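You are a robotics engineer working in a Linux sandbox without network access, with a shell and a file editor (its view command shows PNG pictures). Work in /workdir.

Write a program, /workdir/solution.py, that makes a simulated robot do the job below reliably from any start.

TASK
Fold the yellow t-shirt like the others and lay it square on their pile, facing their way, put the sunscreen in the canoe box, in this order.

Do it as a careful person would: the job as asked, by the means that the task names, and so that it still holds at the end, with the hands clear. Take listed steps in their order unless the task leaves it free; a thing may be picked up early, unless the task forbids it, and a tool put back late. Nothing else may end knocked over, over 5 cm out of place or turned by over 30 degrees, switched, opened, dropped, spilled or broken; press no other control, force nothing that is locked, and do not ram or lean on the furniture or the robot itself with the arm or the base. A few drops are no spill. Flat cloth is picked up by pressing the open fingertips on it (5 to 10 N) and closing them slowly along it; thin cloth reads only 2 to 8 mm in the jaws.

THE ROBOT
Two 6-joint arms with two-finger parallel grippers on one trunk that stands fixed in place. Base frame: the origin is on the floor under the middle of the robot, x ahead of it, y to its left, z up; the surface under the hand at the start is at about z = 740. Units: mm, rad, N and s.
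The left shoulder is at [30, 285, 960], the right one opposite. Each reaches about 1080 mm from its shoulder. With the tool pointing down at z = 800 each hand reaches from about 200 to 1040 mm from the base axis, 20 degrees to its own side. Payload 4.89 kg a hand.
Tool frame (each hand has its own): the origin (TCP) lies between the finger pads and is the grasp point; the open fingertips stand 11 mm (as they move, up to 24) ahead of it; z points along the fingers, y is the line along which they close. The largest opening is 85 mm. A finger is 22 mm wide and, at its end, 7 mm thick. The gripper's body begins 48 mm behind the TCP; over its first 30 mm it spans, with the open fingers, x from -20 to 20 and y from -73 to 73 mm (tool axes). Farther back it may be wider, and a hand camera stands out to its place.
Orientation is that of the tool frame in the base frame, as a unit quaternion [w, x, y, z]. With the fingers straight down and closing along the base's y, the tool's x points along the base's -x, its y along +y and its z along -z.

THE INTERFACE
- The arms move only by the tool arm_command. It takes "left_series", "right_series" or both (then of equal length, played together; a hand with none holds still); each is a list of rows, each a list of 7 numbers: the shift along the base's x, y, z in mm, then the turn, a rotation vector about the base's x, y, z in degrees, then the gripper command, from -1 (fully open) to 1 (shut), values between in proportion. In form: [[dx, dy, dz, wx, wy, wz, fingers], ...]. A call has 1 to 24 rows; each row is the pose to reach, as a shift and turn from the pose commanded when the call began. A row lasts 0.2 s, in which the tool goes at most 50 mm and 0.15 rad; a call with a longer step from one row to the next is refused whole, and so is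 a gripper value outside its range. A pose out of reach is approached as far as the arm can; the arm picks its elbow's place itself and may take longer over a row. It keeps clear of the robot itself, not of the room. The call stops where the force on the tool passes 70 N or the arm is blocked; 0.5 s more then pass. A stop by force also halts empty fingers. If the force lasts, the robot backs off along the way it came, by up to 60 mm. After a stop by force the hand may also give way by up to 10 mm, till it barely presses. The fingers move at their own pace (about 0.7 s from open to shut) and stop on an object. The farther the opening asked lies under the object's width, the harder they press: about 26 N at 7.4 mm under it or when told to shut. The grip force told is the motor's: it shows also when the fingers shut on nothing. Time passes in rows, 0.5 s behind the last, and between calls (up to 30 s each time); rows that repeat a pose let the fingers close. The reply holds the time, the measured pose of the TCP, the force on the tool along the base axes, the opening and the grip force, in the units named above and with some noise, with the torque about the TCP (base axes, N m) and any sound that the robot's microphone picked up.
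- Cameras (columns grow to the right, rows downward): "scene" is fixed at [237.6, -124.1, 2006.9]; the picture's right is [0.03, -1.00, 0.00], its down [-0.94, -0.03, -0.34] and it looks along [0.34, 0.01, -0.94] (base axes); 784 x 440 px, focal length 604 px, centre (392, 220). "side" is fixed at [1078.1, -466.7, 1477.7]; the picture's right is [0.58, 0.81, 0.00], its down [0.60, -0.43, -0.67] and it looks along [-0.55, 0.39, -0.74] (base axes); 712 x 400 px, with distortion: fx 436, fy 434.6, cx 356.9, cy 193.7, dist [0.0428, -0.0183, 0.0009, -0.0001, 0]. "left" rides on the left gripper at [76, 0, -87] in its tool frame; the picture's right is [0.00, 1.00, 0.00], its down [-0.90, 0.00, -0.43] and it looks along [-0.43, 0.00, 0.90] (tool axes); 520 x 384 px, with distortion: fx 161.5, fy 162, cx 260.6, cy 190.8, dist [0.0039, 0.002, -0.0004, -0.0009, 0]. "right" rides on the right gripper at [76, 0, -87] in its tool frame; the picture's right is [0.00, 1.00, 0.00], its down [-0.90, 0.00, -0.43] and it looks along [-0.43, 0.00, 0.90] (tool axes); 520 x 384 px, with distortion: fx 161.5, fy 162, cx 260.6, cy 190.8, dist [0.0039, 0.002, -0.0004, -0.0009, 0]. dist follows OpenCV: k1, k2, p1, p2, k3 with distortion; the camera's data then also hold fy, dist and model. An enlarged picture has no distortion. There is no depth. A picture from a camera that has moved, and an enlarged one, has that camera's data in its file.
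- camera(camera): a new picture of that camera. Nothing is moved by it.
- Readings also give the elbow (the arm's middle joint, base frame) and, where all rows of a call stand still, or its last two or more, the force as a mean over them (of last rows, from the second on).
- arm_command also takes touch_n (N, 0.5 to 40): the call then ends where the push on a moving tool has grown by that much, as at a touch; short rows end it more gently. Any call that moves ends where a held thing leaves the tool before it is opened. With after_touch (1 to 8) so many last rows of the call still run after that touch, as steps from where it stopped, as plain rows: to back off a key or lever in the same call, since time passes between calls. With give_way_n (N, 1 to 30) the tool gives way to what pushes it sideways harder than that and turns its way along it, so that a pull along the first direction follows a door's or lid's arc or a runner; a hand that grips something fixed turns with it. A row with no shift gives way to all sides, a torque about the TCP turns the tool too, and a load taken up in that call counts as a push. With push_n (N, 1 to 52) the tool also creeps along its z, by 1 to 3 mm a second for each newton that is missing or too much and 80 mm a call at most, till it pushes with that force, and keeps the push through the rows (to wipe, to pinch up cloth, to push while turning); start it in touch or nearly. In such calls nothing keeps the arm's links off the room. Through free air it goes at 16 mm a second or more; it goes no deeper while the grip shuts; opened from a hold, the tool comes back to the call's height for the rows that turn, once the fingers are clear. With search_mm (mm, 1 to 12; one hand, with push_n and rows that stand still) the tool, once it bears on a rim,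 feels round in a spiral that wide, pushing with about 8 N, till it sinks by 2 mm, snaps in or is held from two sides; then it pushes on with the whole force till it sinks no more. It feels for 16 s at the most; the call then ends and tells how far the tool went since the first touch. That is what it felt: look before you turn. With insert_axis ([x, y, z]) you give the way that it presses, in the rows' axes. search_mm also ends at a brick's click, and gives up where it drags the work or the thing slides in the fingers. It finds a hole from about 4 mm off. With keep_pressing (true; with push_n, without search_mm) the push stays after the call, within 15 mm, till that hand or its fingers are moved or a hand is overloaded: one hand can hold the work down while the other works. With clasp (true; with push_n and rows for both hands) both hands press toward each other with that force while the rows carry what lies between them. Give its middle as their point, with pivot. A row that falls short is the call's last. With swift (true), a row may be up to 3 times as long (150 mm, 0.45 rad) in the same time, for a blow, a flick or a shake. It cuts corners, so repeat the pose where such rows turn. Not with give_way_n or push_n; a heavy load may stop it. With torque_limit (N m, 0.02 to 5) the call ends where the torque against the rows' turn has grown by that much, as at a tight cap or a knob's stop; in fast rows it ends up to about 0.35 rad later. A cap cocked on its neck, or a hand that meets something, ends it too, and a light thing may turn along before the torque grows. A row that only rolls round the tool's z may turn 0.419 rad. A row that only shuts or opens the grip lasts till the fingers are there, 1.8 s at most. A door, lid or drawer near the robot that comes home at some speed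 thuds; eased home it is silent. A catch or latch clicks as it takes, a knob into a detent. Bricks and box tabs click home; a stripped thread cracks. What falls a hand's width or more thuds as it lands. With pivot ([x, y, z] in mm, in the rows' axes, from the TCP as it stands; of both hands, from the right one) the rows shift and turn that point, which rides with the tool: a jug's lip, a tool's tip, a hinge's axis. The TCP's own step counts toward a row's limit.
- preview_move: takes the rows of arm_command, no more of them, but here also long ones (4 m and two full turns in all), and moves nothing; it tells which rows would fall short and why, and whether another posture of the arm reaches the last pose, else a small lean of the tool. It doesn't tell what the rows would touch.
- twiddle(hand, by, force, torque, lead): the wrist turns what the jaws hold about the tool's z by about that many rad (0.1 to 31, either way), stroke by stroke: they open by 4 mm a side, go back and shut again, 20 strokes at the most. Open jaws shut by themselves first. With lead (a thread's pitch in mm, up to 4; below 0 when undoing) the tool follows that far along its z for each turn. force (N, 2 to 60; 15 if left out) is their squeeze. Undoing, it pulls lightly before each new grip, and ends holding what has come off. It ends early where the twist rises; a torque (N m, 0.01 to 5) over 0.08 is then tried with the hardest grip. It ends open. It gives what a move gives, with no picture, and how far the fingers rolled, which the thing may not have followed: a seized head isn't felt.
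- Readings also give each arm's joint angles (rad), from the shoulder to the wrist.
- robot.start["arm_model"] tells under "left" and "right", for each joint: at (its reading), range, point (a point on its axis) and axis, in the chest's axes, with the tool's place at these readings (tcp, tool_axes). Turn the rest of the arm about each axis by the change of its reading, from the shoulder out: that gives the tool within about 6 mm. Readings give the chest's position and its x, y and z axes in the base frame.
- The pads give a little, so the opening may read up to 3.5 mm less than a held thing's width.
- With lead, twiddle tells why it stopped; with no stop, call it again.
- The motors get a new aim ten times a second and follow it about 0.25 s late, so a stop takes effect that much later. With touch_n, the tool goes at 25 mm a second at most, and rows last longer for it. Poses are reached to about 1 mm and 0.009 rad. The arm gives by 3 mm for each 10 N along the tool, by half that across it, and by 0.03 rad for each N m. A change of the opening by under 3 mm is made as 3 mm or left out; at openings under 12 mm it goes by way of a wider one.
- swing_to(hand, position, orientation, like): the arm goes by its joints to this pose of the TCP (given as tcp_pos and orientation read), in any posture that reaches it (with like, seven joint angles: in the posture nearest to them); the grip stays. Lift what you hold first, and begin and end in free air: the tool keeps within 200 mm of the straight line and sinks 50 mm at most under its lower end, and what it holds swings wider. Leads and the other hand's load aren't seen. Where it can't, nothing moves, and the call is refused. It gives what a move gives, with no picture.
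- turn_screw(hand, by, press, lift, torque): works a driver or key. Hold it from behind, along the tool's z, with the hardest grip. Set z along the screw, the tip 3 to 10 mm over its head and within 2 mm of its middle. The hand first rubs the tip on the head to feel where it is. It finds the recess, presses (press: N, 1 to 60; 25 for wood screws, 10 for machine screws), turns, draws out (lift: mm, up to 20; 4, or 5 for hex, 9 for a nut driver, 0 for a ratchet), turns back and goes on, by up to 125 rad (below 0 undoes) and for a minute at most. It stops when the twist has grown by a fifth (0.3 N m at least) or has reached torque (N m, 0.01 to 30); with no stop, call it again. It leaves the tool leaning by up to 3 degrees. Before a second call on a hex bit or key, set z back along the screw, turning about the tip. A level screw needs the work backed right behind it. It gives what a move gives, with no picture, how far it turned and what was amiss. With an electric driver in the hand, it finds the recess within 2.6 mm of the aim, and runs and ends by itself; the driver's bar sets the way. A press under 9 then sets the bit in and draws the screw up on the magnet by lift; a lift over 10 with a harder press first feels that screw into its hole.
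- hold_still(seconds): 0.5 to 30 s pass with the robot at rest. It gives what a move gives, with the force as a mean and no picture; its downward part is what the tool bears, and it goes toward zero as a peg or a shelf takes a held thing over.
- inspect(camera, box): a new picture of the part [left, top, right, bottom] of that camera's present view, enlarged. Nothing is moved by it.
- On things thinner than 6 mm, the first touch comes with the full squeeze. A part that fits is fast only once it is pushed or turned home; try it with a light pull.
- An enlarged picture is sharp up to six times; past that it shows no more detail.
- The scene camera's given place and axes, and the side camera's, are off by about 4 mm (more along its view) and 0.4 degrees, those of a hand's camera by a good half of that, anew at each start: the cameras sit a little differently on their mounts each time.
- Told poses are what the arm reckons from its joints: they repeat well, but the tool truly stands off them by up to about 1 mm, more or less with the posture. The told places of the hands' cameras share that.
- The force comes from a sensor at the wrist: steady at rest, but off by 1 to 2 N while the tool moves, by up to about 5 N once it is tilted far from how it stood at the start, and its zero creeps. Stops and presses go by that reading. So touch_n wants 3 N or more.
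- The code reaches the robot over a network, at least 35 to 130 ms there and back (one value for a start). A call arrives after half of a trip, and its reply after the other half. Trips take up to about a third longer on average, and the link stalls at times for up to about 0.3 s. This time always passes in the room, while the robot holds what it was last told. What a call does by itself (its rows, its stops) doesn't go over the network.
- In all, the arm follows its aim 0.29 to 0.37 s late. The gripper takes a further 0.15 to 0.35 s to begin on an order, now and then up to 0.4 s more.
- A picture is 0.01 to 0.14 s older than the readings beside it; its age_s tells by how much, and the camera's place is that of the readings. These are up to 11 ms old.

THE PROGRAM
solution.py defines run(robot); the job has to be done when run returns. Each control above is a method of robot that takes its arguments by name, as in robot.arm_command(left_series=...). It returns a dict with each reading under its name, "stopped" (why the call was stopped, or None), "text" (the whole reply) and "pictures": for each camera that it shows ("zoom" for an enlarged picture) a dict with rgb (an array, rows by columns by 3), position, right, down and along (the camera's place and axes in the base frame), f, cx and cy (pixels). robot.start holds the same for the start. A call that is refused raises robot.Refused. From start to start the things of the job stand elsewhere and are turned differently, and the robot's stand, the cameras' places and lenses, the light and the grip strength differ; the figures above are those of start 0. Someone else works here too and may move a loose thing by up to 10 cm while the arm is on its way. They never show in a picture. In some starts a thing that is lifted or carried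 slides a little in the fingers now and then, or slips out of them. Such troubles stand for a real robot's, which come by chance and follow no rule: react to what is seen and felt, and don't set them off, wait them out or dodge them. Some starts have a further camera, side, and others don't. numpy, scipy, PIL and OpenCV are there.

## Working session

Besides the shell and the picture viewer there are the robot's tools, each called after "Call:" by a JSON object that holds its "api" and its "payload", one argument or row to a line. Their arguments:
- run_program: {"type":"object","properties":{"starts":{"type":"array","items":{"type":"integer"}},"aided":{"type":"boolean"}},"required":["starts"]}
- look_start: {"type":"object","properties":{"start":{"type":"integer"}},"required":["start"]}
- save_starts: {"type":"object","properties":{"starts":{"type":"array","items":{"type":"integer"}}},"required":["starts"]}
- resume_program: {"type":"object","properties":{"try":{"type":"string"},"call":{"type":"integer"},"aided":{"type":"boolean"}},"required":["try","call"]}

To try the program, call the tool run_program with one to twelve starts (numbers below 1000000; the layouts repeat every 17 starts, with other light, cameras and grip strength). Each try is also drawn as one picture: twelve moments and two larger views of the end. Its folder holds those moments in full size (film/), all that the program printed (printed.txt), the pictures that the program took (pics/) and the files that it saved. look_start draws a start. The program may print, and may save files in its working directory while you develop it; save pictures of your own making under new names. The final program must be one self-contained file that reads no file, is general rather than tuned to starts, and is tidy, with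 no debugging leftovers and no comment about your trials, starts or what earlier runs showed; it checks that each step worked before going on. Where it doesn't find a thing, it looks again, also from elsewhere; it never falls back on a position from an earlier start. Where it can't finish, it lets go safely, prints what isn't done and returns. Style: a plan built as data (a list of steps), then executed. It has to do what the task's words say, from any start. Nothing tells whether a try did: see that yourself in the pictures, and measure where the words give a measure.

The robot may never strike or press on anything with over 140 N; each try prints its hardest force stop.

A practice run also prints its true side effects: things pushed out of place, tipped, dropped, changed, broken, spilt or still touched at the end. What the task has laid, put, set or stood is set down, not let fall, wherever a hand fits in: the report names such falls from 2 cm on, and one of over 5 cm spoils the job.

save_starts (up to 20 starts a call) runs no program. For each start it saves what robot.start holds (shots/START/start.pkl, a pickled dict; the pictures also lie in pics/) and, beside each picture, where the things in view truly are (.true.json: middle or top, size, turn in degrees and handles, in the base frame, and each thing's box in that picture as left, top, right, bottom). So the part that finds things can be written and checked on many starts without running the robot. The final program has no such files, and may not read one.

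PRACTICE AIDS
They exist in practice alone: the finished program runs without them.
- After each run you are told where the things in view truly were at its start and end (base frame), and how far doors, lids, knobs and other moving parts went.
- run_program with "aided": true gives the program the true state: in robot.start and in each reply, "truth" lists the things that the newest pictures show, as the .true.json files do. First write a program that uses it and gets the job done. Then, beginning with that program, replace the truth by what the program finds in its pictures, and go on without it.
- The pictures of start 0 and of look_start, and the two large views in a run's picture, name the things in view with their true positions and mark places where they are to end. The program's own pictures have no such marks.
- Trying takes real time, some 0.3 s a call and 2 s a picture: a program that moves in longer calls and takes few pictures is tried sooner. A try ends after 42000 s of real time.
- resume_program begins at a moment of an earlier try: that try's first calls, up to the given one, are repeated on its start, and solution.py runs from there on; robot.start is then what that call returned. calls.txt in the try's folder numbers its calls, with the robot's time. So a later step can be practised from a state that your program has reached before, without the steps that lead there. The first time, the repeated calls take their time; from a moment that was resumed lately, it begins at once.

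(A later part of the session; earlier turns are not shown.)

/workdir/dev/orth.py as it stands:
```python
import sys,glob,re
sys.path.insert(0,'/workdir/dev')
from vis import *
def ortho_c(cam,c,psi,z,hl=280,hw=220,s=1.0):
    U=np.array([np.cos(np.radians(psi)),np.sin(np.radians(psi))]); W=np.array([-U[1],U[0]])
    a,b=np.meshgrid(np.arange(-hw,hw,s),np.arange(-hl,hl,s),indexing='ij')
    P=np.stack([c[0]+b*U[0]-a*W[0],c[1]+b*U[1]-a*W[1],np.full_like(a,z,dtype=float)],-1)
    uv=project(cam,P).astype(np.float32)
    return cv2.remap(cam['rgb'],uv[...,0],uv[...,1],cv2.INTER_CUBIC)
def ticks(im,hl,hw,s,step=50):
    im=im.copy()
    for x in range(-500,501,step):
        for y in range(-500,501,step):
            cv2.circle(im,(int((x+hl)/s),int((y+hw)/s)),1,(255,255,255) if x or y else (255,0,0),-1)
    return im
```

```bash
cd /workdir; cat dev/m2.py
```

```text
class Table:
    """The table top's extent, as far as it has been seen."""

    def __init__(self, picture):
        self.top = False
        self.add(picture)

    def add(self, picture):
        view = TopView(picture, (600, 100), 900, 0)
        self.top = self.top | view.mask("table")
        solid = cv2.morphologyEx(self.top.astype(np.uint8), cv2.MORPH_OPEN, np.ones((9, 9), np.uint8))
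        labels = cv2.connectedComponents(solid)[1]
        top = labels == np.bincount(labels[labels > 0], minlength=2).argmax()
        ends = [np.flatnonzero(top.sum(axis) > 0.25 * top.sum(axis).max())[[0, -1]] for axis in (0, 1)]
        self.low, self.high = view.corner + view.scale * np.array(ends).T

    def margin(self, points):
        """How far the outermost of the points lies inside the edges."""
        return min((points - self.low).min(), (self.high - points).min())


# ---------------------------------------------------------------- looking

LOOKOUTS = np.array([(700, 270), (860, 270), (470, 270), (740, 30)], float)    # of the left hand


class Job:
    """What the steps share: the robot, its arms and what has been seen so far."""

    def __init__(self, robot):
        self.robot, self.arms = robot, Arms(robot)
        self.table = Table(robot.start["pictures"]["scene"])
        self.shirt = self.pile = self.pile_top = None
        self.cloth = None       # where the shirt was last seen or laid
        self.size = None        # the length and width that it is to have when folded

    def picture(self, hand, wide=False):
        if wide:
            picture = self.robot.camera(camera=hand)["pictures"][hand]
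            return {**picture, "rgb": picture["rgb"][:CLEAR_ROWS]}
        return self.robot.inspect(camera=hand, box=[110, 0, 410, CLEAR_ROWS])["pictures"]["zoom"]

    def over(self, hand, place, height, yaw):
        """The pose that has the hand's camera at this height, with the place amid its view."""
        pose = Pose(place + ray(yaw) * (CAMERA[0] - 0.1 * height), height + CAMERA[2] - TIP, yaw)
        return within_reach(hand, pose, ahead=pose.height)

    def search(self, hand, name, colour, level, areas):
        """Where a thing roughly is. Looks over the table from one place after another."""
        for place in LOOKOUTS * (1, SIDE[hand]):
            self.arms.move(**{hand: [self.over(hand, place, 480, 0)]})
            view = TopView(self.picture(hand, wide=True), place, 650, level)
            self.table.add(view.picture)
            cloths = [] if colour == "yellow" else view.blobs("yellow", least=5000)
            for blob in view.blobs(colour):
                printed = any(cloth.depth_of(blob.middle) > -5 for cloth in cloths)
                if areas[0] < blob.area < areas[1] and self.table.margin(blob.middle) > 0 and not printed:
                    return blob.middle
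        raise Trouble("the %s is not to be seen" % name)

    def find(self, hand, name, colours, place, radius, level, yaw, least, other=None):
        """Looks down on a thing near a place, again till all of it is in the middle of the
        view. What covers the other place, if one is given, is not the thing."""
        for _ in range(5):
            self.arms.move(**{hand: [self.over(hand, place, level + 1.75 * radius, yaw)]})
            view = TopView(self.picture(hand), place, 1.5 * radius, level)
            blobs = [b for b in view.blobs(*colours, least=least)
                     if self.table.margin(b.middle) > 0 and (other is None or b.depth_of(other) < -20)]
            blob = max(blobs, key=lambda b: b.depth_of(place), default=None)
            if blob and not blob.cut and np.linalg.norm(blob.middle - place) < 0.3 * radius:
                return blob, view
            if blob is None or np.linalg.norm(blob.middle - place) < 0.1 * radius:
                radius = min(1.3 * radius, 340)
            place = blob.middle if blob else place
        raise Trouble("the %s is not to be seen whole" % name)

    def find_cloth(self, radius, level, turn=-90):
        blob, _ = self.find("left", "shirt", ["yellow"], self.cloth.origin, radius, level,
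                            self.cloth.heading + turn, 12000, self.pile.frame.origin)
        self.cloth = Frame(blob.middle, self.cloth.heading)
        return blob

    def find_pile(self, place, level):
        """The pile's top, heading from its collar to its fold, where most of its print is."""
        blob, view = self.find("left", "pile", ["yellow"], place, 170, level, -30, 12000)
        printed = [b.middle for b in view.blobs("white", "orange", least=300) if blob.depth_of(b.middle) > 0]
        facing = np.mean(printed, 0) - blob.middle if printed else vec(1, 0)
        headings = wrap(blob.rectangle()[0].heading + vec(0, 90, 180, 270))
        return Block(blob, max(headings, key=lambda heading: facing @ ray(heading))), view.picture

    def unmoved(self, hand, blob, place, colour=None):
        """Whether a thing below a hand still covers the table where it was seen to,
        and, if its colour is given, no more than that."""
        view = TopView(self.picture(hand), place, 100, blob.height)
        inside = view.area_of(blob)
        rim = np.ones((2 * int(12 / view.scale) + 1,) * 2, np.uint8)
        changed = view.mask("table") & (cv2.erode(inside, rim) > 0)
        if colour:
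            changed |= view.mask(colour) & (cv2.dilate(inside, rim) == 0)
        note("  changed", changed.sum() * view.scale ** 2)
        return changed.sum() * view.scale ** 2 < 400


# ---------------------------------------------------------------- handling cloth

class Pinch:
    """A pinch on cloth. The fingers close along a bearing; the one ahead comes down on the
    anchor and stays there, unless the pinch is even, which gathers both sides to the anchor."""

    def __init__(self, anchor, toward, width, yaw_near, level=4, lean=(0, 0), even=False):
        yaw = min((toward - 90, toward + 90), key=lambda y: abs(wrap(y - yaw_near)))
        self.shift = ray(toward) * (0 if even else width / 2)
        self.pose = Pose(anchor - self.shift, level, yaw, width, lean)


def take_cloth(job, blob, pinches):
    """Presses the open fingertips on the cloth and shuts them along it."""
    arms = job.arms
    poses = {h: within_reach(h, p.pose, ray(p.pose.yaw)) for h, p in pinches.items()}
    arms.move(**{h: [pose.but(height=pose.height + 75)] for h, pose in poses.items()})
    if not all(job.unmoved(h, blob, pose.xy) for h, pose in poses.items()):
        raise Again("the shirt has been moved")
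    arms.move(**{h: [pose, pose] for h, pose in poses.items()})
    arms.play({h: [arms.pose(h)] * 2 for h in poses}, push_n=7)
    tracks = {}
    for hand, pinch in pinches.items():
        now, wide = arms.pose(hand), pinch.pose.width
        tracks[hand] = [now.but(xy=now.xy + pinch.shift * (1 - max(width, 4) / wide), width=width)
                        for width in [*np.linspace(wide, 18, 4)[1:], 0, 0, 0, 0]]
    arms.play(tracks, push_n=7)
    slack = [h for h in pinches if arms.squeeze(h) < 9 and arms.width(h) > 4.5]
    if slack:
        arms.set_fingers(slack, [16, 0, 0])
    if not all(arms.holds(h) and arms.squeeze(h) > 3.5 for h in pinches):
        let_go(job, pinches)
        raise Again("the fingers did not get hold of the shirt")


def carry(job, step, **ways):
    """Moves hands that hold the shirt, and makes sure that they still do."""
    job.arms.move(step, **ways)
    if not all(map(job.arms.holds, ways)):
        raise Trouble("the shirt slipped from the fingers")


def let_go(job, hands, width=26):
    """Opens the fingers a little and draws them back."""
    opened = {hand: job.arms.pose(hand).but(width=width) for hand in hands}
    clear = {hand: pose.but(xy=pose.back(50).xy, height=pose.height + 65) for hand, pose in opened.items()}
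    job.arms.move(22, **{hand: [opened[hand]] * 4 + [clear[hand]] for hand in hands})


def arch(start, end, parts=8):
    """Poses over an arch, along which a flap stays almost taut as it is folded over."""
    last, rise = 0.85 * np.pi, 0.45 * np.linalg.norm(end.xy - start.xy)
    poses = []
    for angle in np.linspace(0, last, parts + 1)[1:]:
        part = (1 - np.cos(angle)) / (1 - np.cos(last))
        pose = start.toward(end, part)
        poses.append(pose.but(height=pose.height + rise * (np.sin(angle) - part * np.sin(last))))
    return poses


def towing_slant(start, goal):
    """The side (a bearing in its own frame) by which to pull a flat thing from one frame to
    another, so that it comes round in one even curve."""
    slant = 0.0
    for _ in range(8):
        tails = [frame.origin - 90 * ray(frame.heading + slant) for frame in (start, goal)]
        slant = wrap(bearing(tails[1] - tails[0]) - (start.heading + goal.heading) / 2)
    return slant


def towing_path(start, goal, grip, spacing):
    """The way to pull a point (in a flat thing's own frame) so that the thing trails from one
    frame to another: the point's places, and the thing's headings there."""
    reach, slant = np.linalg.norm(grip), bearing(grip)
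    trail = reach + 7000 / reach
    ways = [ray(frame.heading + slant) for frame in (start, goal)]
    tails = [frame.at(*grip) - trail * way for frame, way in zip((start, goal), ways)]
    curve = CubicHermiteSpline([0, 1], tails, np.array(ways) * np.linalg.norm(tails[1] - tails[0]))
    parts = np.linspace(0, 1, 80)
    angles = np.degrees(np.unwrap(np.arctan2(*curve(parts, 1).T[::-1])))
    places = curve(parts) + trail * ray(angles).T
    gone = np.append(0, np.cumsum(np.linalg.norm(np.diff(places, axis=0), axis=1)))
    picks = np.searchsorted(gone, np.linspace(0, gone[-1], int(gone[-1] / spacing) + 2)[1:] - 1e-6)
    return places[picks], angles[picks] - angles[0] + start.heading


def stand_aside(job, hand):
    """Takes a hand out of the other one's way and view."""
    now = job.arms.pose(hand)
    if now.xy[1] * SIDE[hand] < 250 or now.height < 190:
        job.arms.move(**{hand: [now.but(height=max(now.height, 170), lean=(0, 0)),
                                Pose((580, 290 * SIDE[hand]), 220, np.clip(now.yaw, -90, 90))]})


# ---------------------------------------------------------------- the shirt

STRIP_HEADING = -12.0           # of the shirt lying face down, from its hem to its collar
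ROUNDED_EDGES = vec(6, 9)       # length and width of the pile that its top does not show
BEND_LOSS = 37.0                # length of cloth that goes into the bend of the half fold


def survey(job):
    """Finds the table, the open shirt and the pile, and measures the pile."""
    job.arms.move(**{hand: [job.over(hand, LOOKOUTS[0] * (1, SIDE[hand]), 480, 0)] for hand in HANDS})
    job.table.add(job.picture("right", wide=True))
    job.cloth = Frame(job.search("left", "shirt", "yellow", 0, (80000, 300000)), 0)
    pile, above = job.find_pile(job.search("left", "pile", "yellow", 30, (15000, 80000)), 30)
    now = job.arms.pose("left")
    job.arms.move(left=[now.but(xy=now.xy + 130 * ray(now.yaw - 90))])
    job.pile_top = level_seen_twice([above, job.picture("left")], pile.frame.origin)
    job.pile, _ = job.find_pile(pile.frame.origin, job.pile_top - 6)
    job.size = vec(job.pile.length, job.pile.width) + ROUNDED_EDGES


def turn_over(job):
    """Lifts the shirt by the ends of one fold line, so that this side falls in, turns it
    round and lays it face down with the hem toward the robot."""
    stand_aside(job, "right")
    blob = job.find_cloth(300, 3, turn=0)
    shirt = job.shirt = OpenShirt(blob)
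    frame, heading = shirt.frame, shirt.frame.heading
    note("  shirt", frame.origin, heading, shirt.length, shirt.half_hem, shirt.half_span, shirt.tip_u, shirt.lopsided)
    if shirt.lopsided > 15:
        raise Trouble("the shirt does not lie open")
    fold = job.size[1] / 2 + 8
    shoulder, hem = frame.at(shirt.shoulder_u(fold) + 14, fold), frame.at(shirt.length - 16, fold)
    hem_yaw = arm_geometry("left", Pose(hem, 0, 0))[0] - 166
    pinches = {"right": Pinch(shoulder, heading + 90, 36, heading, lean=15 * frame.u, even=True),
               "left": Pinch(hem, hem_yaw + 90, 36, hem_yaw, even=True)}
    job.arms.move(left=[Pose(hem, 150, hem_yaw, 36)], right=[Pose(shoulder - 250 * frame.v, 150, heading, 36)])
    take_cloth(job, blob, pinches)

    half, middle = np.linalg.norm(hem - shoulder) / 2 + 3, (hem + shoulder) / 2
    left_limit = min(frame.origin[1] + 160, job.pile.blob.outline[:, 1].min() - 75)
    laid = Frame((max(360, job.table.low[0] + 105) + half * ray(STRIP_HEADING)[0],
                  left_limit - half * ray(STRIP_HEADING)[1]), STRIP_HEADING)
    drop, about = shirt.half_span + fold, STRIP_HEADING + 180
    lifting = [(middle - 15, heading, 45),
               (vec(min(middle[0] - 40, laid.origin[0] + 100), middle[1] - 40), heading + 22, 230)]
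    turning = [(laid.at(30, -165), about / 2, drop + 50), (laid.at(40, -drop), about - 25, drop + 40),
               *[(laid.at(0, -drop - 45), about, drop + 18)] * 4]
    laying = [(laid.at(0, -drop + 45), about, drop - 50), (laid.at(0, -175), about, 175),
              (laid.at(0, -85), about, 80), (laid.at(0, -30), about, 30), (laid.at(0, 0), about, 16)]
    for keys, step in ((lifting, 28), (turning, 35), (laying, 22)):
        carry(job, step, **{
            hand: [Pose(place + SIDE[hand] * half * ray(angle), height, pinch.pose.yaw + angle - heading,
                        lean=pinch.pose.lean if keys is lifting else (0, 0)) for place, angle, height in keys]
            for hand, pinch in pinches.items()})
    let_go(job, HANDS)
    job.cloth = Frame(laid.at(0, -135), STRIP_HEADING)


def fold_side(job):
    """Folds the other side in, by the hem's corner and the sleeve's end."""
    stand_aside(job, "right")
    blob, shirt = job.find_cloth(235, 5), job.shirt
    edge = left_edge(blob, job.cloth.heading)
    heading, fold = edge.heading, -job.size[1]
    corner, tip = blob.farthest(-edge.u - edge.v), blob.farthest(0.25 * edge.u - edge.v)
    collar_u, (hem_u, hem_v) = edge.local(blob.outline)[:, 0].max(), edge.local(corner)
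    flap = fold - hem_v
    note("  flap", flap, "tip", edge.local(tip) - (collar_u, 0), "length", collar_u - hem_u)
    if abs(collar_u - hem_u - shirt.length) > 40 or not 35 < flap < 110:
        raise Trouble("the shirt did not come to lie flat with one side folded in")
    take_cloth(job, blob, {
        "left": Pinch(corner + 13 * edge.u + 26 * edge.v, heading + 90, 38, heading),
        "right": Pinch(tip + 33 * ray(heading + 103), heading + 103, 42, heading + 120)})
    ways = {}
    for hand, u, free, height, lean in (
            ("left", hem_u + 10, flap - 26, 30, 50),
            ("right", collar_u - shirt.tip_u - 7, flap + shirt.half_span - shirt.half_hem - 38, 62, 25)):
        start, reach = job.arms.pose(hand), np.sqrt(max(free ** 2 - (height - 10) ** 2, 0))
        ways[hand] = arch(start, start.but(xy=edge.at(u, fold + reach), height=height, lean=lean * edge.v))
    carry(job, 22, **ways)
    let_go(job, HANDS, 30)
    job.cloth = Frame(edge.at(collar_u - shirt.length / 2, fold / 2), heading)


def fold_in_half(job):
    """Folds the shoulders over toward the hem, which brings the front and the collar on top."""
    stand_aside(job, "right")
    strip = Block(job.find_cloth(190, 8), job.cloth.heading)
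    frame = job.cloth = strip.frame
    if abs(strip.width - job.size[1]) > 35 or abs(strip.length - job.shirt.length) > 45:
        raise Trouble("the shirt's sides are not folded in evenly")
    wide = TUNE["wide"]
    across = {hand: SIDE[hand] * (strip.width / 2 - TUNE["aside"]) for hand in HANDS}
    along = {hand: strip.end_u(v) - TUNE["inset"] - wide for hand, v in across.items()}
    note("  depth", *(strip.length / 2 - u for u in along.values()))
    take_cloth(job, strip.blob, {
        hand: Pinch(frame.at(along[hand], across[hand]), frame.heading + 180, wide,
                    frame.heading - SIDE[hand] * 90, level=8) for hand in HANDS})
    fold_u = strip.length / 2 - BEND_LOSS - job.size[0]
    ways = {}
    for hand in HANDS:
        start = job.arms.pose(hand)
        end = frame.at(2 * fold_u + BEND_LOSS - along[hand] + TUNE["short"], across[hand] + 2 * SIDE[hand])
        ways[hand] = arch(start, start.but(xy=end, height=TUNE["height"], lean=-TUNE["lean"] * frame.u), 10)
    carry(job, 23, **ways)
    let_go(job, HANDS)
    job.cloth = Frame(frame.at(fold_u - job.size[0] / 2, 0), frame.heading)


def find_package(job):
    package = Block(job.find_cloth(160, 22), job.cloth.heading)
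    job.cloth = package.frame
    if max(abs(vec(package.length, package.width) - job.size)) > 45:
        raise Trouble("the folded shirt is not of the pile's size")
    return package


def line_up(job):
    """Draws the folded shirt over the table till it lies before the pile, facing its way."""
    stand_aside(job, "right")
    job.pile, _ = job.find_pile(job.pile.frame.origin, job.pile_top - 6)
    package, pile, gap = find_package(job), job.pile.frame, job.size[0] + 45
    corners = np.array([(u, v) for u in (-0.5, 0.5) for v in (-0.5, 0.5)]) * job.size
    for slant in range(TUNE["slant"], 40, 5):
        goal = Frame(pile.at(-gap, -gap * np.tan(np.radians(slant))), pile.heading)
        if job.table.margin(np.array([goal.at(*corner) for corner in corners])) > 0:
            break
    frame = package.frame
    way = ray(towing_slant(frame, goal))
    grip = way * min((job.size / 2 - 30) / (abs(way) + 1e-6))
    take_cloth(job, package.blob, {"left": Pinch(frame.at(grip[0], grip[1] - 4), frame.heading - 90, 45,
                                                 frame.heading, level=12, lean=10 * frame.v)})
    carry(job, 25, left=[Pose(place, 24, heading) for place, heading in zip(*towing_path(frame, goal, grip, 20))])
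    let_go(job, ["left"], 30)
    job.cloth = goal


def lay_on_pile(job):
    """Lifts the fold and draws the shirt up onto the pile."""
    pile = job.pile = job.find_pile(job.pile.frame.origin, job.pile_top - 6)[0]
    package = find_package(job)
    frame, anchor, aside = package.frame, package.length / 2 - 36, package.width / 2 - 26
    slant = np.clip(towing_slant(frame, pile.frame), -60, 60)
    grip = vec(anchor, np.clip(anchor * np.tan(np.radians(slant)), -aside, aside))
    take_cloth(job, package.blob, {"left": Pinch(frame.at(*grip), frame.heading + 180, 45, frame.heading - 90,
                                                 level=12, lean=10 * frame.u)})
    places, headings = towing_path(frame, Frame(pile.frame.at(9, 0), pile.frame.heading), grip, 18)
    poses = []
    for k, (place, heading) in enumerate(zip(places, headings)):
        rising = np.interp(-pile.blob.depth_of(place), [35, 145], [job.pile_top + 76, 35])
        sinking = job.pile_top + np.interp(18 * (len(places) - 1 - k), [0, 25, 110, 190], [26, 34, 49, 79])
        poses.append(Pose(place, min(rising, sinking), heading - 90))
    carry(job, 25, left=poses)
    let_go(job, ["left"], 30)


def check_pile(job):
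    """Measures the shirt on the pile."""
    pile = job.pile.frame
    blob, _ = job.find("left", "shirt", ["yellow"], pile.origin, 170, job.pile_top + 20, pile.heading - 90, 12000)
    top = Block(blob, pile.heading)
    note("stack", pile.local(top.frame.origin), top.length, top.width, top.frame.heading - pile.heading)


# ---------------------------------------------------------------- the sunscreen

BOTTLE_HEIGHT, BOTTLE_WIDTH, BOX_HEIGHT = 98.0, 38.0, 55.0


def find_box(job, place=None):
    if place is None:
        place = job.search("right", "canoe box", "green", BOX_HEIGHT, (6000, 40000))
    return job.find("right", "canoe box", ["green"], place, 150, BOX_HEIGHT, 0, 6000)


def is_filled(box, view):
    """Whether the sunscreen shows inside the box's rim."""
    return any(box.depth_of(blob.middle) > 8 for blob in view.blobs("orange", least=150))


def bottle_in(picture, place, standing):
    """The outline of the bottle's cap, or of all of it if it lies on its side."""
    colours, level = (["white"], BOTTLE_HEIGHT) if standing else (["white", "orange"], BOTTLE_WIDTH / 2)
    blobs = TopView(picture, place, 110, level).blobs(*colours, least=200, gap=2 if standing else 16)
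    blob = max(blobs, key=lambda b: b.depth_of(place), default=None)
    if blob is None:
        raise Again("the sunscreen has gone from its place")
    return blob


def find_bottle(job):
    """Looks straight down on the bottle: its outline, and whether it stands."""
    place = job.search("right", "sunscreen", "orange", 40, (150, 6000))
    for _ in range(3):
        job.arms.move(right=[Pose(place - (0, CAMERA[0]), 150, -90)])
        picture = job.picture("right")
        blobs = TopView(picture, place, 110, 60).blobs("orange", "white", least=300, gap=16)
        blob = max(blobs, key=lambda b: b.depth_of(place), default=None)
        if blob is None:
            raise Again("the sunscreen has gone from its place")
        place, looked_at = blob.middle, place
        if np.linalg.norm(place - looked_at) < 12:
            break
    _, length, width = blob.rectangle()
    standing = length < 1.8 * width
    note("  bottle", place, length, width)
    return bottle_in(picture, place, standing), standing


def box_sunscreen(job):
    """Takes the bottle from above and sets it down in the middle of the box."""
    arms = job.arms
    stand_aside(job, "left")
    box, view = find_box(job)
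    if is_filled(box, view):
        return
    bottle, standing = find_bottle(job)
    place, box_heading = bottle.rectangle()[0], box.rectangle()[0].heading
    if standing:
        height, yaw = BOTTLE_HEIGHT - 60, box_heading % 180 - 90
    else:
        height, yaw = 3.0, (place.heading + 90) % 180 - 90
    clear = height + BOX_HEIGHT + 40
    lean = max((within_reach("right", Pose(spot, clear + 20, yaw), ahead=-TIP).lean
                for spot in (place.origin, box.middle)), key=np.linalg.norm)

    def holding(spot, level, heading=yaw, width=None):
        return Pose(spot, level, heading, width).back(TIP).but(lean=lean).back(-TIP)

    grip = holding(place.origin, height, width=72)
    arms.move(right=[grip.back(105)])
    seen = bottle_in(job.picture("right"), place.origin, standing)
    note("  at hover", seen.middle - place.origin, seen.area, bottle.area)
    if seen.depth_of(place.origin) < -2:
        raise Again("the sunscreen has been moved")
    if not arms.feel_way(right=grip):
        arms.set_fingers(["right"], [50, 0, 0])
    if abs(arms.width("right") - BOTTLE_WIDTH) > 8:
        let_go(job, ["right"], OPEN)
        raise Again("the fingers did not get hold of the sunscreen")

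    try:
        arms.move(30, right=[holding(place.origin, clear)])
        for _ in range(3):
            spot = box.rectangle()[0]
            heading = yaw if standing else yaw + (spot.heading - yaw + 90) % 180 - 90
            arms.move(30, right=[holding(spot.origin, clear, heading)])
            if job.unmoved("right", box, spot.origin, "green"):
                break
            box, _ = find_box(job, spot.origin)
        else:
            raise Trouble("the canoe box does not stay in its place")
        arms.feel_way(right=holding(spot.origin, height - 12, heading))
    except Trouble:
        arms.set_fingers(["right"], [0, 0])
        if arms.holds("right"):
            raise
    let_go(job, ["right"], BOTTLE_WIDTH + 16)
    if not is_filled(*find_box(job, box.middle)):
        raise Again("the sunscreen slipped from the fingers")


# ---------------------------------------------------------------- the plan

PLAN = [
    ("find the shirt and the pile", survey),
    ("fold one side in and turn the shirt over", turn_over),
    ("fold the other side in", fold_side),
    ("fold the shirt in half", fold_in_half),
    ("line the shirt up with the pile", line_up),
    ("lay the shirt on the pile", lay_on_pile),
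    ("see that it lies square", check_pile),
    ("put the sunscreen in the canoe box", box_sunscreen),
]


def perform(job, step, attempts=4):
    for left in reversed(range(attempts)):
        try:
            return step(job)
        except Again as again:
            note("AGAIN", again)
            if not left:
                raise


def give_up(job):
    """Sets down whatever is held and lifts the hands clear."""
    holding = [hand for hand in HANDS if job.arms.holds(hand)]
    if holding:
        job.arms.feel_way(**{hand: job.arms.pose(hand).but(height=10) for hand in holding})
        let_go(job, holding, 60)
    poses = {hand: job.arms.pose(hand) for hand in HANDS}
    job.arms.move(**{hand: [pose.but(height=max(pose.height, 180))] for hand, pose in poses.items()})


def run(robot):
    job = Job(robot)
    for number, (name, step) in enumerate(PLAN):
        try:
            perform(job, step)
        except (Trouble, robot.Refused) as trouble:
            print("Could not %s: %s." % (name, trouble))
            print("Not done:", "; ".join(name for name, _ in PLAN[number:]) + ".")
            try:
                give_up(job)
            except (Trouble, robot.Refused) as further:
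                print("The hands are not clear: %s." % further)
            return
    print("The shirt lies folded on the pile, and the sunscreen is in the canoe box.")
```

```bash
cd /workdir; cat dev/d1.py dev/b2.py dev/build.py dev/stage.py; ls runs | tail -30; ls runs/015_start126 runs/015_start126/pics | head -60
```

```text
# ======================= dev runner
import time, json
LOG = open('log.txt', 'w')
def fmt(a): return np.round(a, 1).tolist() if isinstance(a, (np.ndarray, float, np.floating)) else a
def note(*a): print(*map(fmt, a), file=LOG, flush=True)
TUNE = dict(inset=5, wide=36, aside=18, short=25, height=72, lean=10, slant=15)
_play = Arms.play
def play(s, tracks, **kw):
    try: _play(s, tracks, **kw)
    finally:
        r = s.reading
        note('  t=%.1f' % r['clock'], kw or '', r.get('stopped') or '', *['| %s (%d %d) h%d y%d F%s w%.1f g%.0f' % (h[0], *s.pose(h).xy, s.pose(h).height, s.pose(h).yaw, np.round(r[h + '_force']).astype(int).tolist(), s.width(h), s.squeeze(h)) for h in tracks], r.get('sound') or '')
Arms.play = play
TRUTH = {}
class Spy:
    def __init__(s, robot): s.r = robot; s.start = robot.start; s.Refused = robot.Refused
    def __getattr__(s, k):
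        def call(**kw):
            out = getattr(s.r, k)(**kw)
            if k in ('camera', 'inspect'):
                for t in sorted([t for t in out.get('truth') or [] if 'centre' in t], key=lambda t: t['centre'][2]): TRUTH[t['name']] = {a: b for a, b in t.items() if a not in ('name', 'box')}
            return out
        return call
_find = Job.find
def find(s, hand, name, *a):
    blob, view = _find(s, hand, name, *a)
    key = {'shirt': 'yellow t-shirt', 'pile': 'folded yellow t-shirt', }.get(name, name)
    note('FOUND', name, blob.middle, round(blob.area), json.dumps(TRUTH.get(key)))
    return blob, view
Job.find = find
_block = Block.__init__
def block(s, *a):
    _block(s, *a); note('  block', s.frame.origin, s.frame.heading, s.length, s.width)
Block.__init__ = block
def layout_of(robot):
    T = {t['name']: t for t in robot.start.get('truth') or [] if 'centre' in t and 'folded' not in t['name']}
    return min(SHIRTS, key=lambda i: sum(np.hypot(*(np.array(c) - T[k]['centre'][:2])) for k, c in SHIRTS[i].items() if k in T)) if T else None
_run, _perform = run, perform
def run(robot, hook=None):
    global perform
    t0 = time.time(); i = layout_of(robot)
    TUNE.update(VARIANTS.get(i, {})); note('layout', i, TUNE)
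    def perform(job, step):
        if hook: hook(step.__name__, job)
        note('STEP', step.__name__, round(time.time() - t0))
        try: _perform(job, step)
        except Trouble as e: note('TROUBLE', e); raise
        except Exception as e:
            import traceback; note(traceback.format_exc()); raise Trouble('CRASH ' + repr(e)[:150])
        if step.__name__ == 'survey': note('pile top', job.pile_top, 'size', job.size, 'table', job.table.low, job.table.high)
    _run(Spy(robot))
    note('END', json.dumps(TRUTH))
def _v(inset,wide,slant,**k): return dict(inset=inset,wide=wide,slant=slant,**k)
VARIANTS={0:_v(5,36,15),1:_v(10,36,0),7:_v(-3,40,25),8:_v(5,30,15),
 6:_v(5,36,0),10:_v(10,30,25),11:_v(5,36,25,lean=18,height=60),13:_v(10,36,15,height=90,short=35),
 14:_v(5,36,15,aside=26),16:_v(-8,40,0),9:_v(5,36,0,height=55,short=15),3:_v(5,36,25,lean=-10)}
import sys,json
L=json.load(open('/workdir/dev/layouts.json'))
src=''.join(open(f'/workdir/dev/{n}.py').read() for n in ('m0','m1','m2','d1'))
src+='SHIRTS=%r\n'%{int(i):{v[k]['name']:v[k]['centre'][:2] for k in ('shirt','box','bottle')} for i,v in L.items()}+open(sys.argv[1]).read()
open(sys.argv[2] if len(sys.argv)>2 else '/workdir/solution.py','w').write(src)
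"""rectified stage pictures of a batch: python dev/stage.py RUN stage [starts] -> /tmp/a.png"""
import sys,glob,re,json
sys.path.insert(0,'/workdir/dev')
from orth import *
def founds(d):
    """(step, name, middle, truth, picture) for each FOUND line"""
    out=[]; step=None; t=0
    calls=[(int(m[1]),float(m[2])) for m in (re.match(r'\s*(\d+) ([\d.]+) s inspect',l) for l in open(d+'/calls.txt')) if m]
    pics=list(zip([t for n,t in calls],sorted(glob.glob(d+'/pics/*zoom.png'))))
    for l in open(d+'/log.txt'):
        if l.startswith('STEP'): step=l.split()[1]
        m=re.match(r'\s+t=([\d.]+)',l)
        if m: t=float(m[1])
        m=re.match(r'FOUND (\w+) (\[.*?\]) \d+ (.*)',l)
        if m:
            f=next((f for n,f in pics if n>=t-.05),None)
            out.append((step,m[1],json.loads(m[2]),json.loads(m[3]),f))
    return out
if __name__=='__main__':
    run,stage=sys.argv[1:3]; ims=[]
    ds=sorted(glob.glob(f'/workdir/runs/{run}_start*'),key=lambda d:int(d.split('start')[1]))
    if len(sys.argv)>3 and sys.argv[3]!='all': ds=[f'/workdir/runs/{run}_start{s}' for s in sys.argv[3].split(',')]
    z,hl,hw,s,n={'fold_side':(745,260,190,1.1,4),'fold_in_half':(750,250,125,.8,3),'line_up':(762,150,130,.7,4),'lay_on_pile':(762,150,130,.7,4),'check_pile':(805,160,140,.7,4)}[stage]
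    for d in ds:
        F=founds(d); f=[x for x in F if x[0]==stage and x[1]=='shirt']
        if not f: continue
        f=f[0]; c,psi=f[2],-12; P=[x for x in F if x[1]=='pile' and x[3]]
        if stage=='check_pile' and P: c,psi=P[-1][3]['centre'][:2],P[-1][3]['yaw']-90
        im=ticks(ortho_c(loadpic(f[4]),c,psi,z,hl,hw,s),hl,hw,s)
        if stage=='check_pile': cv2.rectangle(im,(int((hl-114.5)/s),int((hw-94.5)/s)),(int((hl+114.5)/s),int((hw+94.5)/s)),(255,0,255),1)
        v=re.search(r'\{.*\}',open(d+'/log.txt').readline()); v=' '.join(str(x) for x in eval(v[0]).values()) if v else ''
        cv2.putText(im,d.split('start')[1]+' '+v[:44]+(' z%d'%f[3]['top_z'] if f[3] else ''),(3,14),0,.42,(255,255,255),1); ims.append(im)
    save(sys.argv[4] if len(sys.argv)>4 else '/tmp/a.png',tile(ims,n))
013_start15
013_start2
013_start3
013_start4
013_start5
013_start6
013_start9
014_start100
014_start101
014_start103
014_start104
014_start105
014_start106
014_start107
014_start108
014_start109
014_start110
014_start111
015_start119
015_start120
015_start122
015_start125
015_start126
015_start127
015_start128
015_start129
015_start130
015_start132
015_start133
015_start135
runs/015_start126:
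calls.txt
film
film.png
log.txt
pics
printed.txt
solution.py

runs/015_start126/pics:
000_left.json
000_left.png
000_right.json
000_right.png
000_scene.json
000_scene.png
000_side.json
000_side.png
002_right.json
002_right.png
004_left.json
004_left.png
006_left.json
006_left.png
009_zoom.json
009_zoom.png
011_zoom.json
011_zoom.png
013_zoom.json
013_zoom.png
016_zoom.json
016_zoom.png
020_zoom.json
020_zoom.png
021_zoom.json
021_zoom.png
038_zoom.json
038_zoom.png
041_zoom.json
041_zoom.png
042_zoom.json
042_zoom.png
052_zoom.json
052_zoom.png
055_zoom.json
055_zoom.png
056_zoom.json
056_zoom.png
068_zoom.json
068_zoom.png
071_zoom.json
071_zoom.png
073_zoom.json
073_zoom.png
082_zoom.json
082_zoom.png
084_zoom.json
084_zoom.png
086_zoom.json
086_zoom.png
```

View /workdir/start0/pics/000_scene.png

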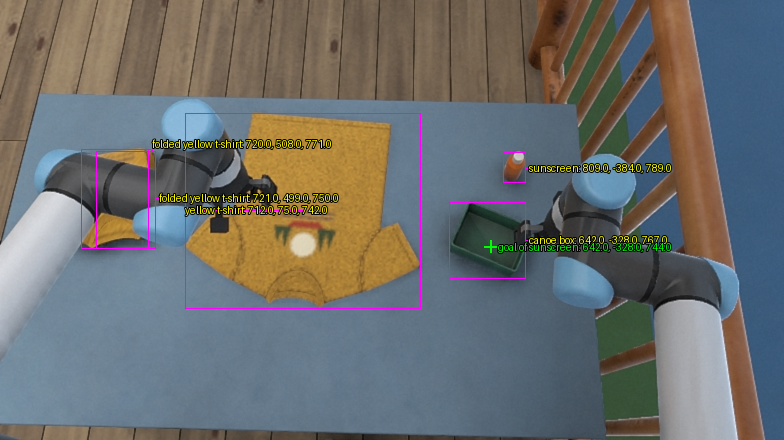

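```bash
cd /workdir; python dev/stage.py 015 fold_side all /tmp/s1.png; python dev/stage.py 015 fold_in_half all /tmp/s2.png; python dev/stage.py 015 line_up all /tmp/s3.png; python dev/stage.py 015 check_pile all /tmp/s4.png; cat runs/015_start126/log.txt | cut -c1-220
```

```text
layout 7 {'inset': -3, 'wide': 40, 'aside': 18, 'short': 25, 'height': 72, 'lean': 10, 'slant': 25}
STEP survey 0
  t=2.0   | l (727 270) h369 y0 F[0, 0, 0] w85.1 g0 | r (727 -269) h368 y0 F[0, 0, 0] w85.1 g0 
  t=3.2   | l (728 269) h369 y0 F[0, 0, 0] w85.1 g0 
  t=4.3   | l (727 270) h368 y0 F[0, 0, 0] w85.1 g0 
  t=6.5   | l (786 459) h216 y-30 F[0, 0, 0] w85.1 g0 
FOUND pile [751.8, 483.9] 36729 {"centre": [749.0, 481.0, 771.0], "size": [189.0, 229.0, 21.0], "yaw": 89.0, "tilt": 0, "foot_top_z": [761.0, 782.0]}
  block [749.4, 483.8] 0.4 219.9 177.9
  t=8.0   | l (721 346) h216 y-30 F[0, 0, 0] w85.1 g0 
  t=9.8   | l (787 463) h217 y-30 F[0, 0, 0] w85.1 g0 
FOUND pile [752.0, 483.9] 36527 {"centre": [749.0, 481.0, 771.0], "size": [189.0, 229.0, 21.0], "yaw": 89.0, "tilt": 0, "foot_top_z": [761.0, 782.0]}
  block [749.6, 483.8] 0.5 219.3 177.4
pile top 37.0 size [225.3, 186.4] table [242.2, -545.8] [1000.5, 750.2]
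STEP turn_over 11
  t=12.8   | l (731 80) h417 y0 F[0, 0, 0] w85.1 g0 
FOUND shirt [715.4, 78.5] 156436 {"centre": [711.0, 76.0, 742.0], "corners": [[943.0, 242.0, 742.0], [597.0, 328.0, 743.0], [596.0, -176.0, 743.0], [942.0, -91.0, 742.0]], "top_z": 749.0, "own_corners": [[942.0, -91.0, 7
  shirt [493.7, 76.8] 0.2 443.5 163.1 257.1 109.9 0.5
  t=19.3   | l (920 179) h149 y-173 F[0, 0, 0] w35.1 g0 | r (532 -71) h150 y0 F[0, 0, 0] w35.1 g0 
  t=22.2   | r (531 177) h79 y0 F[0, 0, 0] w35.1 g0 | l (920 179) h79 y-173 F[0, 0, 0] w35.1 g0 
  changed 155.5
  changed 0.0
  t=24.6   | r (530 178) h3 y0 F[1, 0, 2] w35.1 g0 | l (921 179) h3 y-173 F[0, 0, 1] w35.1 g0 
  t=25.8 {'push_n': 7}  | r (530 178) h3 y0 F[1, -1, 5] w35.5 g1 | l (921 179) h2 y-173 F[-2, 0, 7] w35.1 g0 
  t=34.3 {'push_n': 7}  | r (530 178) h4 y0 F[1, 2, 6] w4.0 g8 | l (921 179) h3 y-173 F[0, 1, 7] w3.6 g26 
  t=37.0   | r (470 63) h226 y22 F[1, 1, -1] w3.6 g6 | l (835 213) h225 y-151 F[0, 0, -1] w3.6 g25 
  t=44.1   | r (662 -157) h375 y167 F[-1, 0, 0] w3.6 g6 | l (275 -75) h376 y-5 F[2, 0, 0] w3.6 g26 
  t=51.2   | r (746 236) h15 y168 F[-1, 0, 0] w3.6 g6 | l (359 318) h16 y-5 F[1, -1, 1] w3.6 g25 
  t=54.0   | l (359 318) h80 y-5 F[0, 0, 0] w25.6 g0 | r (739 230) h80 y168 F[0, 0, 0] w26.4 g0 
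STEP fold_side 830
  t=58.1   | r (579 -290) h220 y89 F[1, 1, 0] w26.4 g0 
  t=61.4   | l (518 112) h304 y-102 F[0, 0, 0] w25.6 g0 
FOUND shirt [533.5, 158.0] 117574 {"centre": [545.0, 168.0, 744.0], "corners": [[343.0, 336.0, 747.0], [292.0, 79.0, 747.0], [610.0, -65.0, 743.0], [752.0, 244.0, 751.0]], "top_z": 764.0, "own_corners": [[295.0, 88.0, 74
  flap 75.0 tip [-112.3, -346.3] length 440.9
  t=65.7   | l (312 84) h79 y-10 F[0, 0, 0] w38.8 g0 | r (604 -53) h79 y182 F[0, 0, 0] w42.8 g0 
  changed 48.5
  changed 0.0
  t=67.3   | l (311 84) h3 y-10 F[0, 0, 0] w38.4 g0 | r (603 -53) h3 y181 F[0, 0, 0] w42.8 g0 
  t=68.4 {'push_n': 7}  | l (311 84) h1 y-10 F[-1, 0, 7] w38.8 g1 | r (604 -53) h0 y182 F[0, -1, 4] w42.8 g0 
  t=70.6 {'push_n': 7}  | l (315 99) h2 y-10 F[-1, -2, 7] w3.2 g4 | r (603 -35) h2 y182 F[1, -2, 6] w3.2 g12 
  t=75.1   | l (330 195) h27 y-10 F[0, 0, 1] w2.9 g3 | r (652 210) h58 y182 F[0, 0, 0] w3.2 g12 
  t=78.1   | l (336 233) h92 y-10 F[-1, 0, 1] w30.0 g0 | r (647 222) h122 y182 F[0, 0, 0] w30.0 g0 
STEP fold_in_half 1133
  t=81.9   | r (580 -290) h220 y89 F[0, 0, 0] w30.0 g0 
  t=85.5   | l (537 162) h230 y-101 F[0, 0, 0] w30.0 g0 
FOUND shirt [535.6, 205.1] 76717 {"centre": [548.0, 199.0, 747.0], "corners": [[342.0, 334.0, 745.0], [307.0, 153.0, 742.0], [723.0, 80.0, 748.0], [749.0, 242.0, 750.0]], "top_z": 764.0, "own_corners": [[320.0, 208.0, 75
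  block [540.2, 204.6] -9.8 443.0 181.6
  depth 53.7 48.0
  t=89.0   | l (737 244) h82 y-99 F[0, 0, 0] w40.9 g0 | r (718 99) h83 y80 F[0, 0, 0] w40.1 g0 
  changed 0.0
  changed 162.2
  t=90.6   | l (737 243) h7 y-99 F[0, 0, 1] w40.9 g0 | r (718 99) h8 y80 F[0, 0, 0] w40.1 g0 
  t=91.7 {'push_n': 7}  | l (737 243) h3 y-99 F[0, 0, 2] w40.9 g0 | r (718 99) h3 y80 F[0, 0, 2] w40.1 g1 
  t=94.7 {'push_n': 7}  | l (720 246) h4 y-99 F[1, -2, 6] w3.6 g28 | r (701 103) h4 y80 F[2, 0, 7] w3.2 g8 
  t=101.8   | l (368 311) h72 y-99 F[0, -1, 0] w3.6 g29 | r (337 163) h71 y80 F[1, 0, 0] w3.2 g8 
  t=104.5   | l (359 311) h137 y-99 F[0, 0, 0] w26.4 g0 | r (328 163) h136 y80 F[0, 0, -1] w26.0 g0 
STEP line_up 1511
  t=108.0   | r (580 -289) h219 y80 F[0, 1, 0] w26.0 g0 
  t=111.0   | l (787 461) h217 y-29 F[0, 0, 0] w26.4 g0 
FOUND pile [752.4, 483.9] 36415 {"centre": [749.0, 481.0, 771.0], "size": [189.0, 229.0, 21.0], "yaw": 89.0, "tilt": 0, "foot_top_z": [761.0, 782.0]}
  block [749.8, 483.8] 0.5 219.2 177.1
  t=114.2   | l (380 185) h190 y-99 F[0, 0, 0] w26.4 g0 
FOUND shirt [408.1, 227.8] 37787 {"centre": [412.0, 220.0, 753.0], "corners": [[315.0, 325.0, 746.0], [287.0, 171.0, 777.0], [494.0, 116.0, 755.0], [518.0, 301.0, 752.0]], "top_z": 786.0, "own_corners": [[325.0, 207.0, 7
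  block [402.6, 229.5] -10.6 229.4 176.5
  t=117.7   | l (459 301) h86 y-10 F[0, 0, 0] w43.5 g0 
  changed 0.0
  t=119.1   | l (458 302) h12 y-10 F[0, 0, 0] w43.5 g0 
  t=120.2 {'push_n': 7}  | l (457 301) h8 y-10 F[0, 0, 0] w43.5 g0 
  t=122.4 {'push_n': 7}  | l (454 281) h8 y-10 F[0, 1, 5] w4.0 g29 
  t=124.9   | l (521 418) h21 y0 F[0, -1, 0] w4.0 g29 
  t=127.5   | l (521 419) h87 y0 F[0, 0, 0] w30.0 g0 
STEP lay_on_pile 1742
  t=129.8   | l (787 461) h217 y-30 F[0, 0, 0] w29.6 g0 
FOUND pile [752.9, 482.8] 36643 {"centre": [749.0, 481.0, 771.0], "size": [189.0, 229.0, 21.0], "yaw": 89.0, "tilt": 0, "foot_top_z": [761.0, 782.0]}
  block [750.3, 482.7] 0.4 219.8 177.7
  t=132.3   | l (479 309) h190 y-89 F[0, 0, 0] w30.0 g0 
FOUND shirt [486.3, 348.8] 37360 {"centre": [492.0, 343.0, 753.0], "corners": [[579.0, 442.0, 761.0], [379.0, 427.0, 745.0], [379.0, 270.0, 776.0], [594.0, 258.0, 755.0]], "top_z": 785.0, "own_corners": [[410.0, 312.0, 7
  block [480.6, 349.5] 0.9 225.8 176.5
  t=134.0   | l (580 388) h87 y-89 F[0, 0, 0] w45.2 g0 
  changed 8.0
  t=135.4   | l (578 388) h11 y-88 F[0, 0, 0] w45.2 g0 
  t=136.6 {'push_n': 7}  | l (578 387) h6 y-88 F[0, 0, 0] w45.2 g0 
  t=138.7 {'push_n': 7}  | l (558 388) h6 y-88 F[1, 0, 6] w7.2 g16 
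  t=143.7   | l (834 520) h60 y-89 F[0, 0, 0] w7.2 g16 
  t=146.2   | l (834 519) h125 y-89 F[0, 0, 0] w30.0 g0 
STEP check_pile 2045
  t=147.8   | l (750 443) h243 y-89 F[0, 0, 0] w30.0 g0 
FOUND shirt [750.3, 487.6] 38157 {"centre": [755.0, 481.0, 794.0], "corners": [[659.0, 579.0, 785.0], [641.0, 410.0, 807.0], [848.0, 393.0, 788.0], [858.0, 570.0, 806.0]], "top_z": 823.0, "own_corners": [[665.0, 454.0, 7
  block [747.6, 487.2] -1.7 229.0 180.8
stack [-2.6, 4.5] 229.0 180.8 -2.2
STEP box_sunscreen 2049
  t=151.0   | r (728 -269) h369 y0 F[0, 1, 0] w26.0 g0 
  t=153.0   | r (759 -335) h206 y0 F[1, 1, 0] w26.0 g0 
FOUND canoe box [717.4, -335.1] 16737 {"centre": [722.0, -338.0, 767.0], "size": [150.0, 110.0, 55.0], "yaw": 57.0, "tilt": 0, "foot_top_z": [740.0, 795.0]}
  t=154.9   | r (727 -270) h368 y0 F[0, 0, 0] w26.0 g0 
  t=158.5   | r (856 -382) h150 y-90 F[0, 0, 0] w26.0 g0 
  bottle [866.4, -305.3] 39.0 38.5
  t=161.0   | r (865 -305) h143 y-33 F[0, 0, 0] w72.4 g0 
  at hover [-5.0, 0.5] 359.6 349.5
  t=166.7 {'touch_n': 5}  | r (865 -305) h37 y-33 F[0, 0, 0] w72.4 g0 
  t=169.3   | r (865 -305) h38 y-33 F[0, 0, 0] w36.5 g29 
  t=170.8   | r (866 -305) h132 y-33 F[0, 0, -1] w36.5 g28 
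  t=172.8   | r (717 -335) h133 y-33 F[0, 0, -1] w36.5 g29 
  changed 56.8
  t=178.1 {'touch_n': 5} stopped in row 23 (right hand): the force on the tool changed by as much as was asked; the commanded pose now lies on the row's line, as far along as the tool got | r (717 -335) h42 y-33 F[0, 0, 
  t=180.8   | r (717 -335) h106 y-33 F[0, 0, 0] w54.3 g0 
  t=182.6   | r (761 -334) h206 y0 F[0, 0, 0] w54.3 g0 
FOUND canoe box [717.2, -334.6] 16851 {"centre": [722.0, -338.0, 767.0], "size": [150.0, 110.0, 55.0], "yaw": 57.0, "tilt": 0, "foot_top_z": [740.0, 795.0]}
END {"yellow t-shirt": {"centre": [755.0, 481.0, 794.0], "corners": [[659.0, 579.0, 785.0], [641.0, 410.0, 807.0], [848.0, 393.0, 788.0], [858.0, 570.0, 806.0]], "top_z": 823.0, "own_corners": [[665.0, 454.0, 791.0], [67
```

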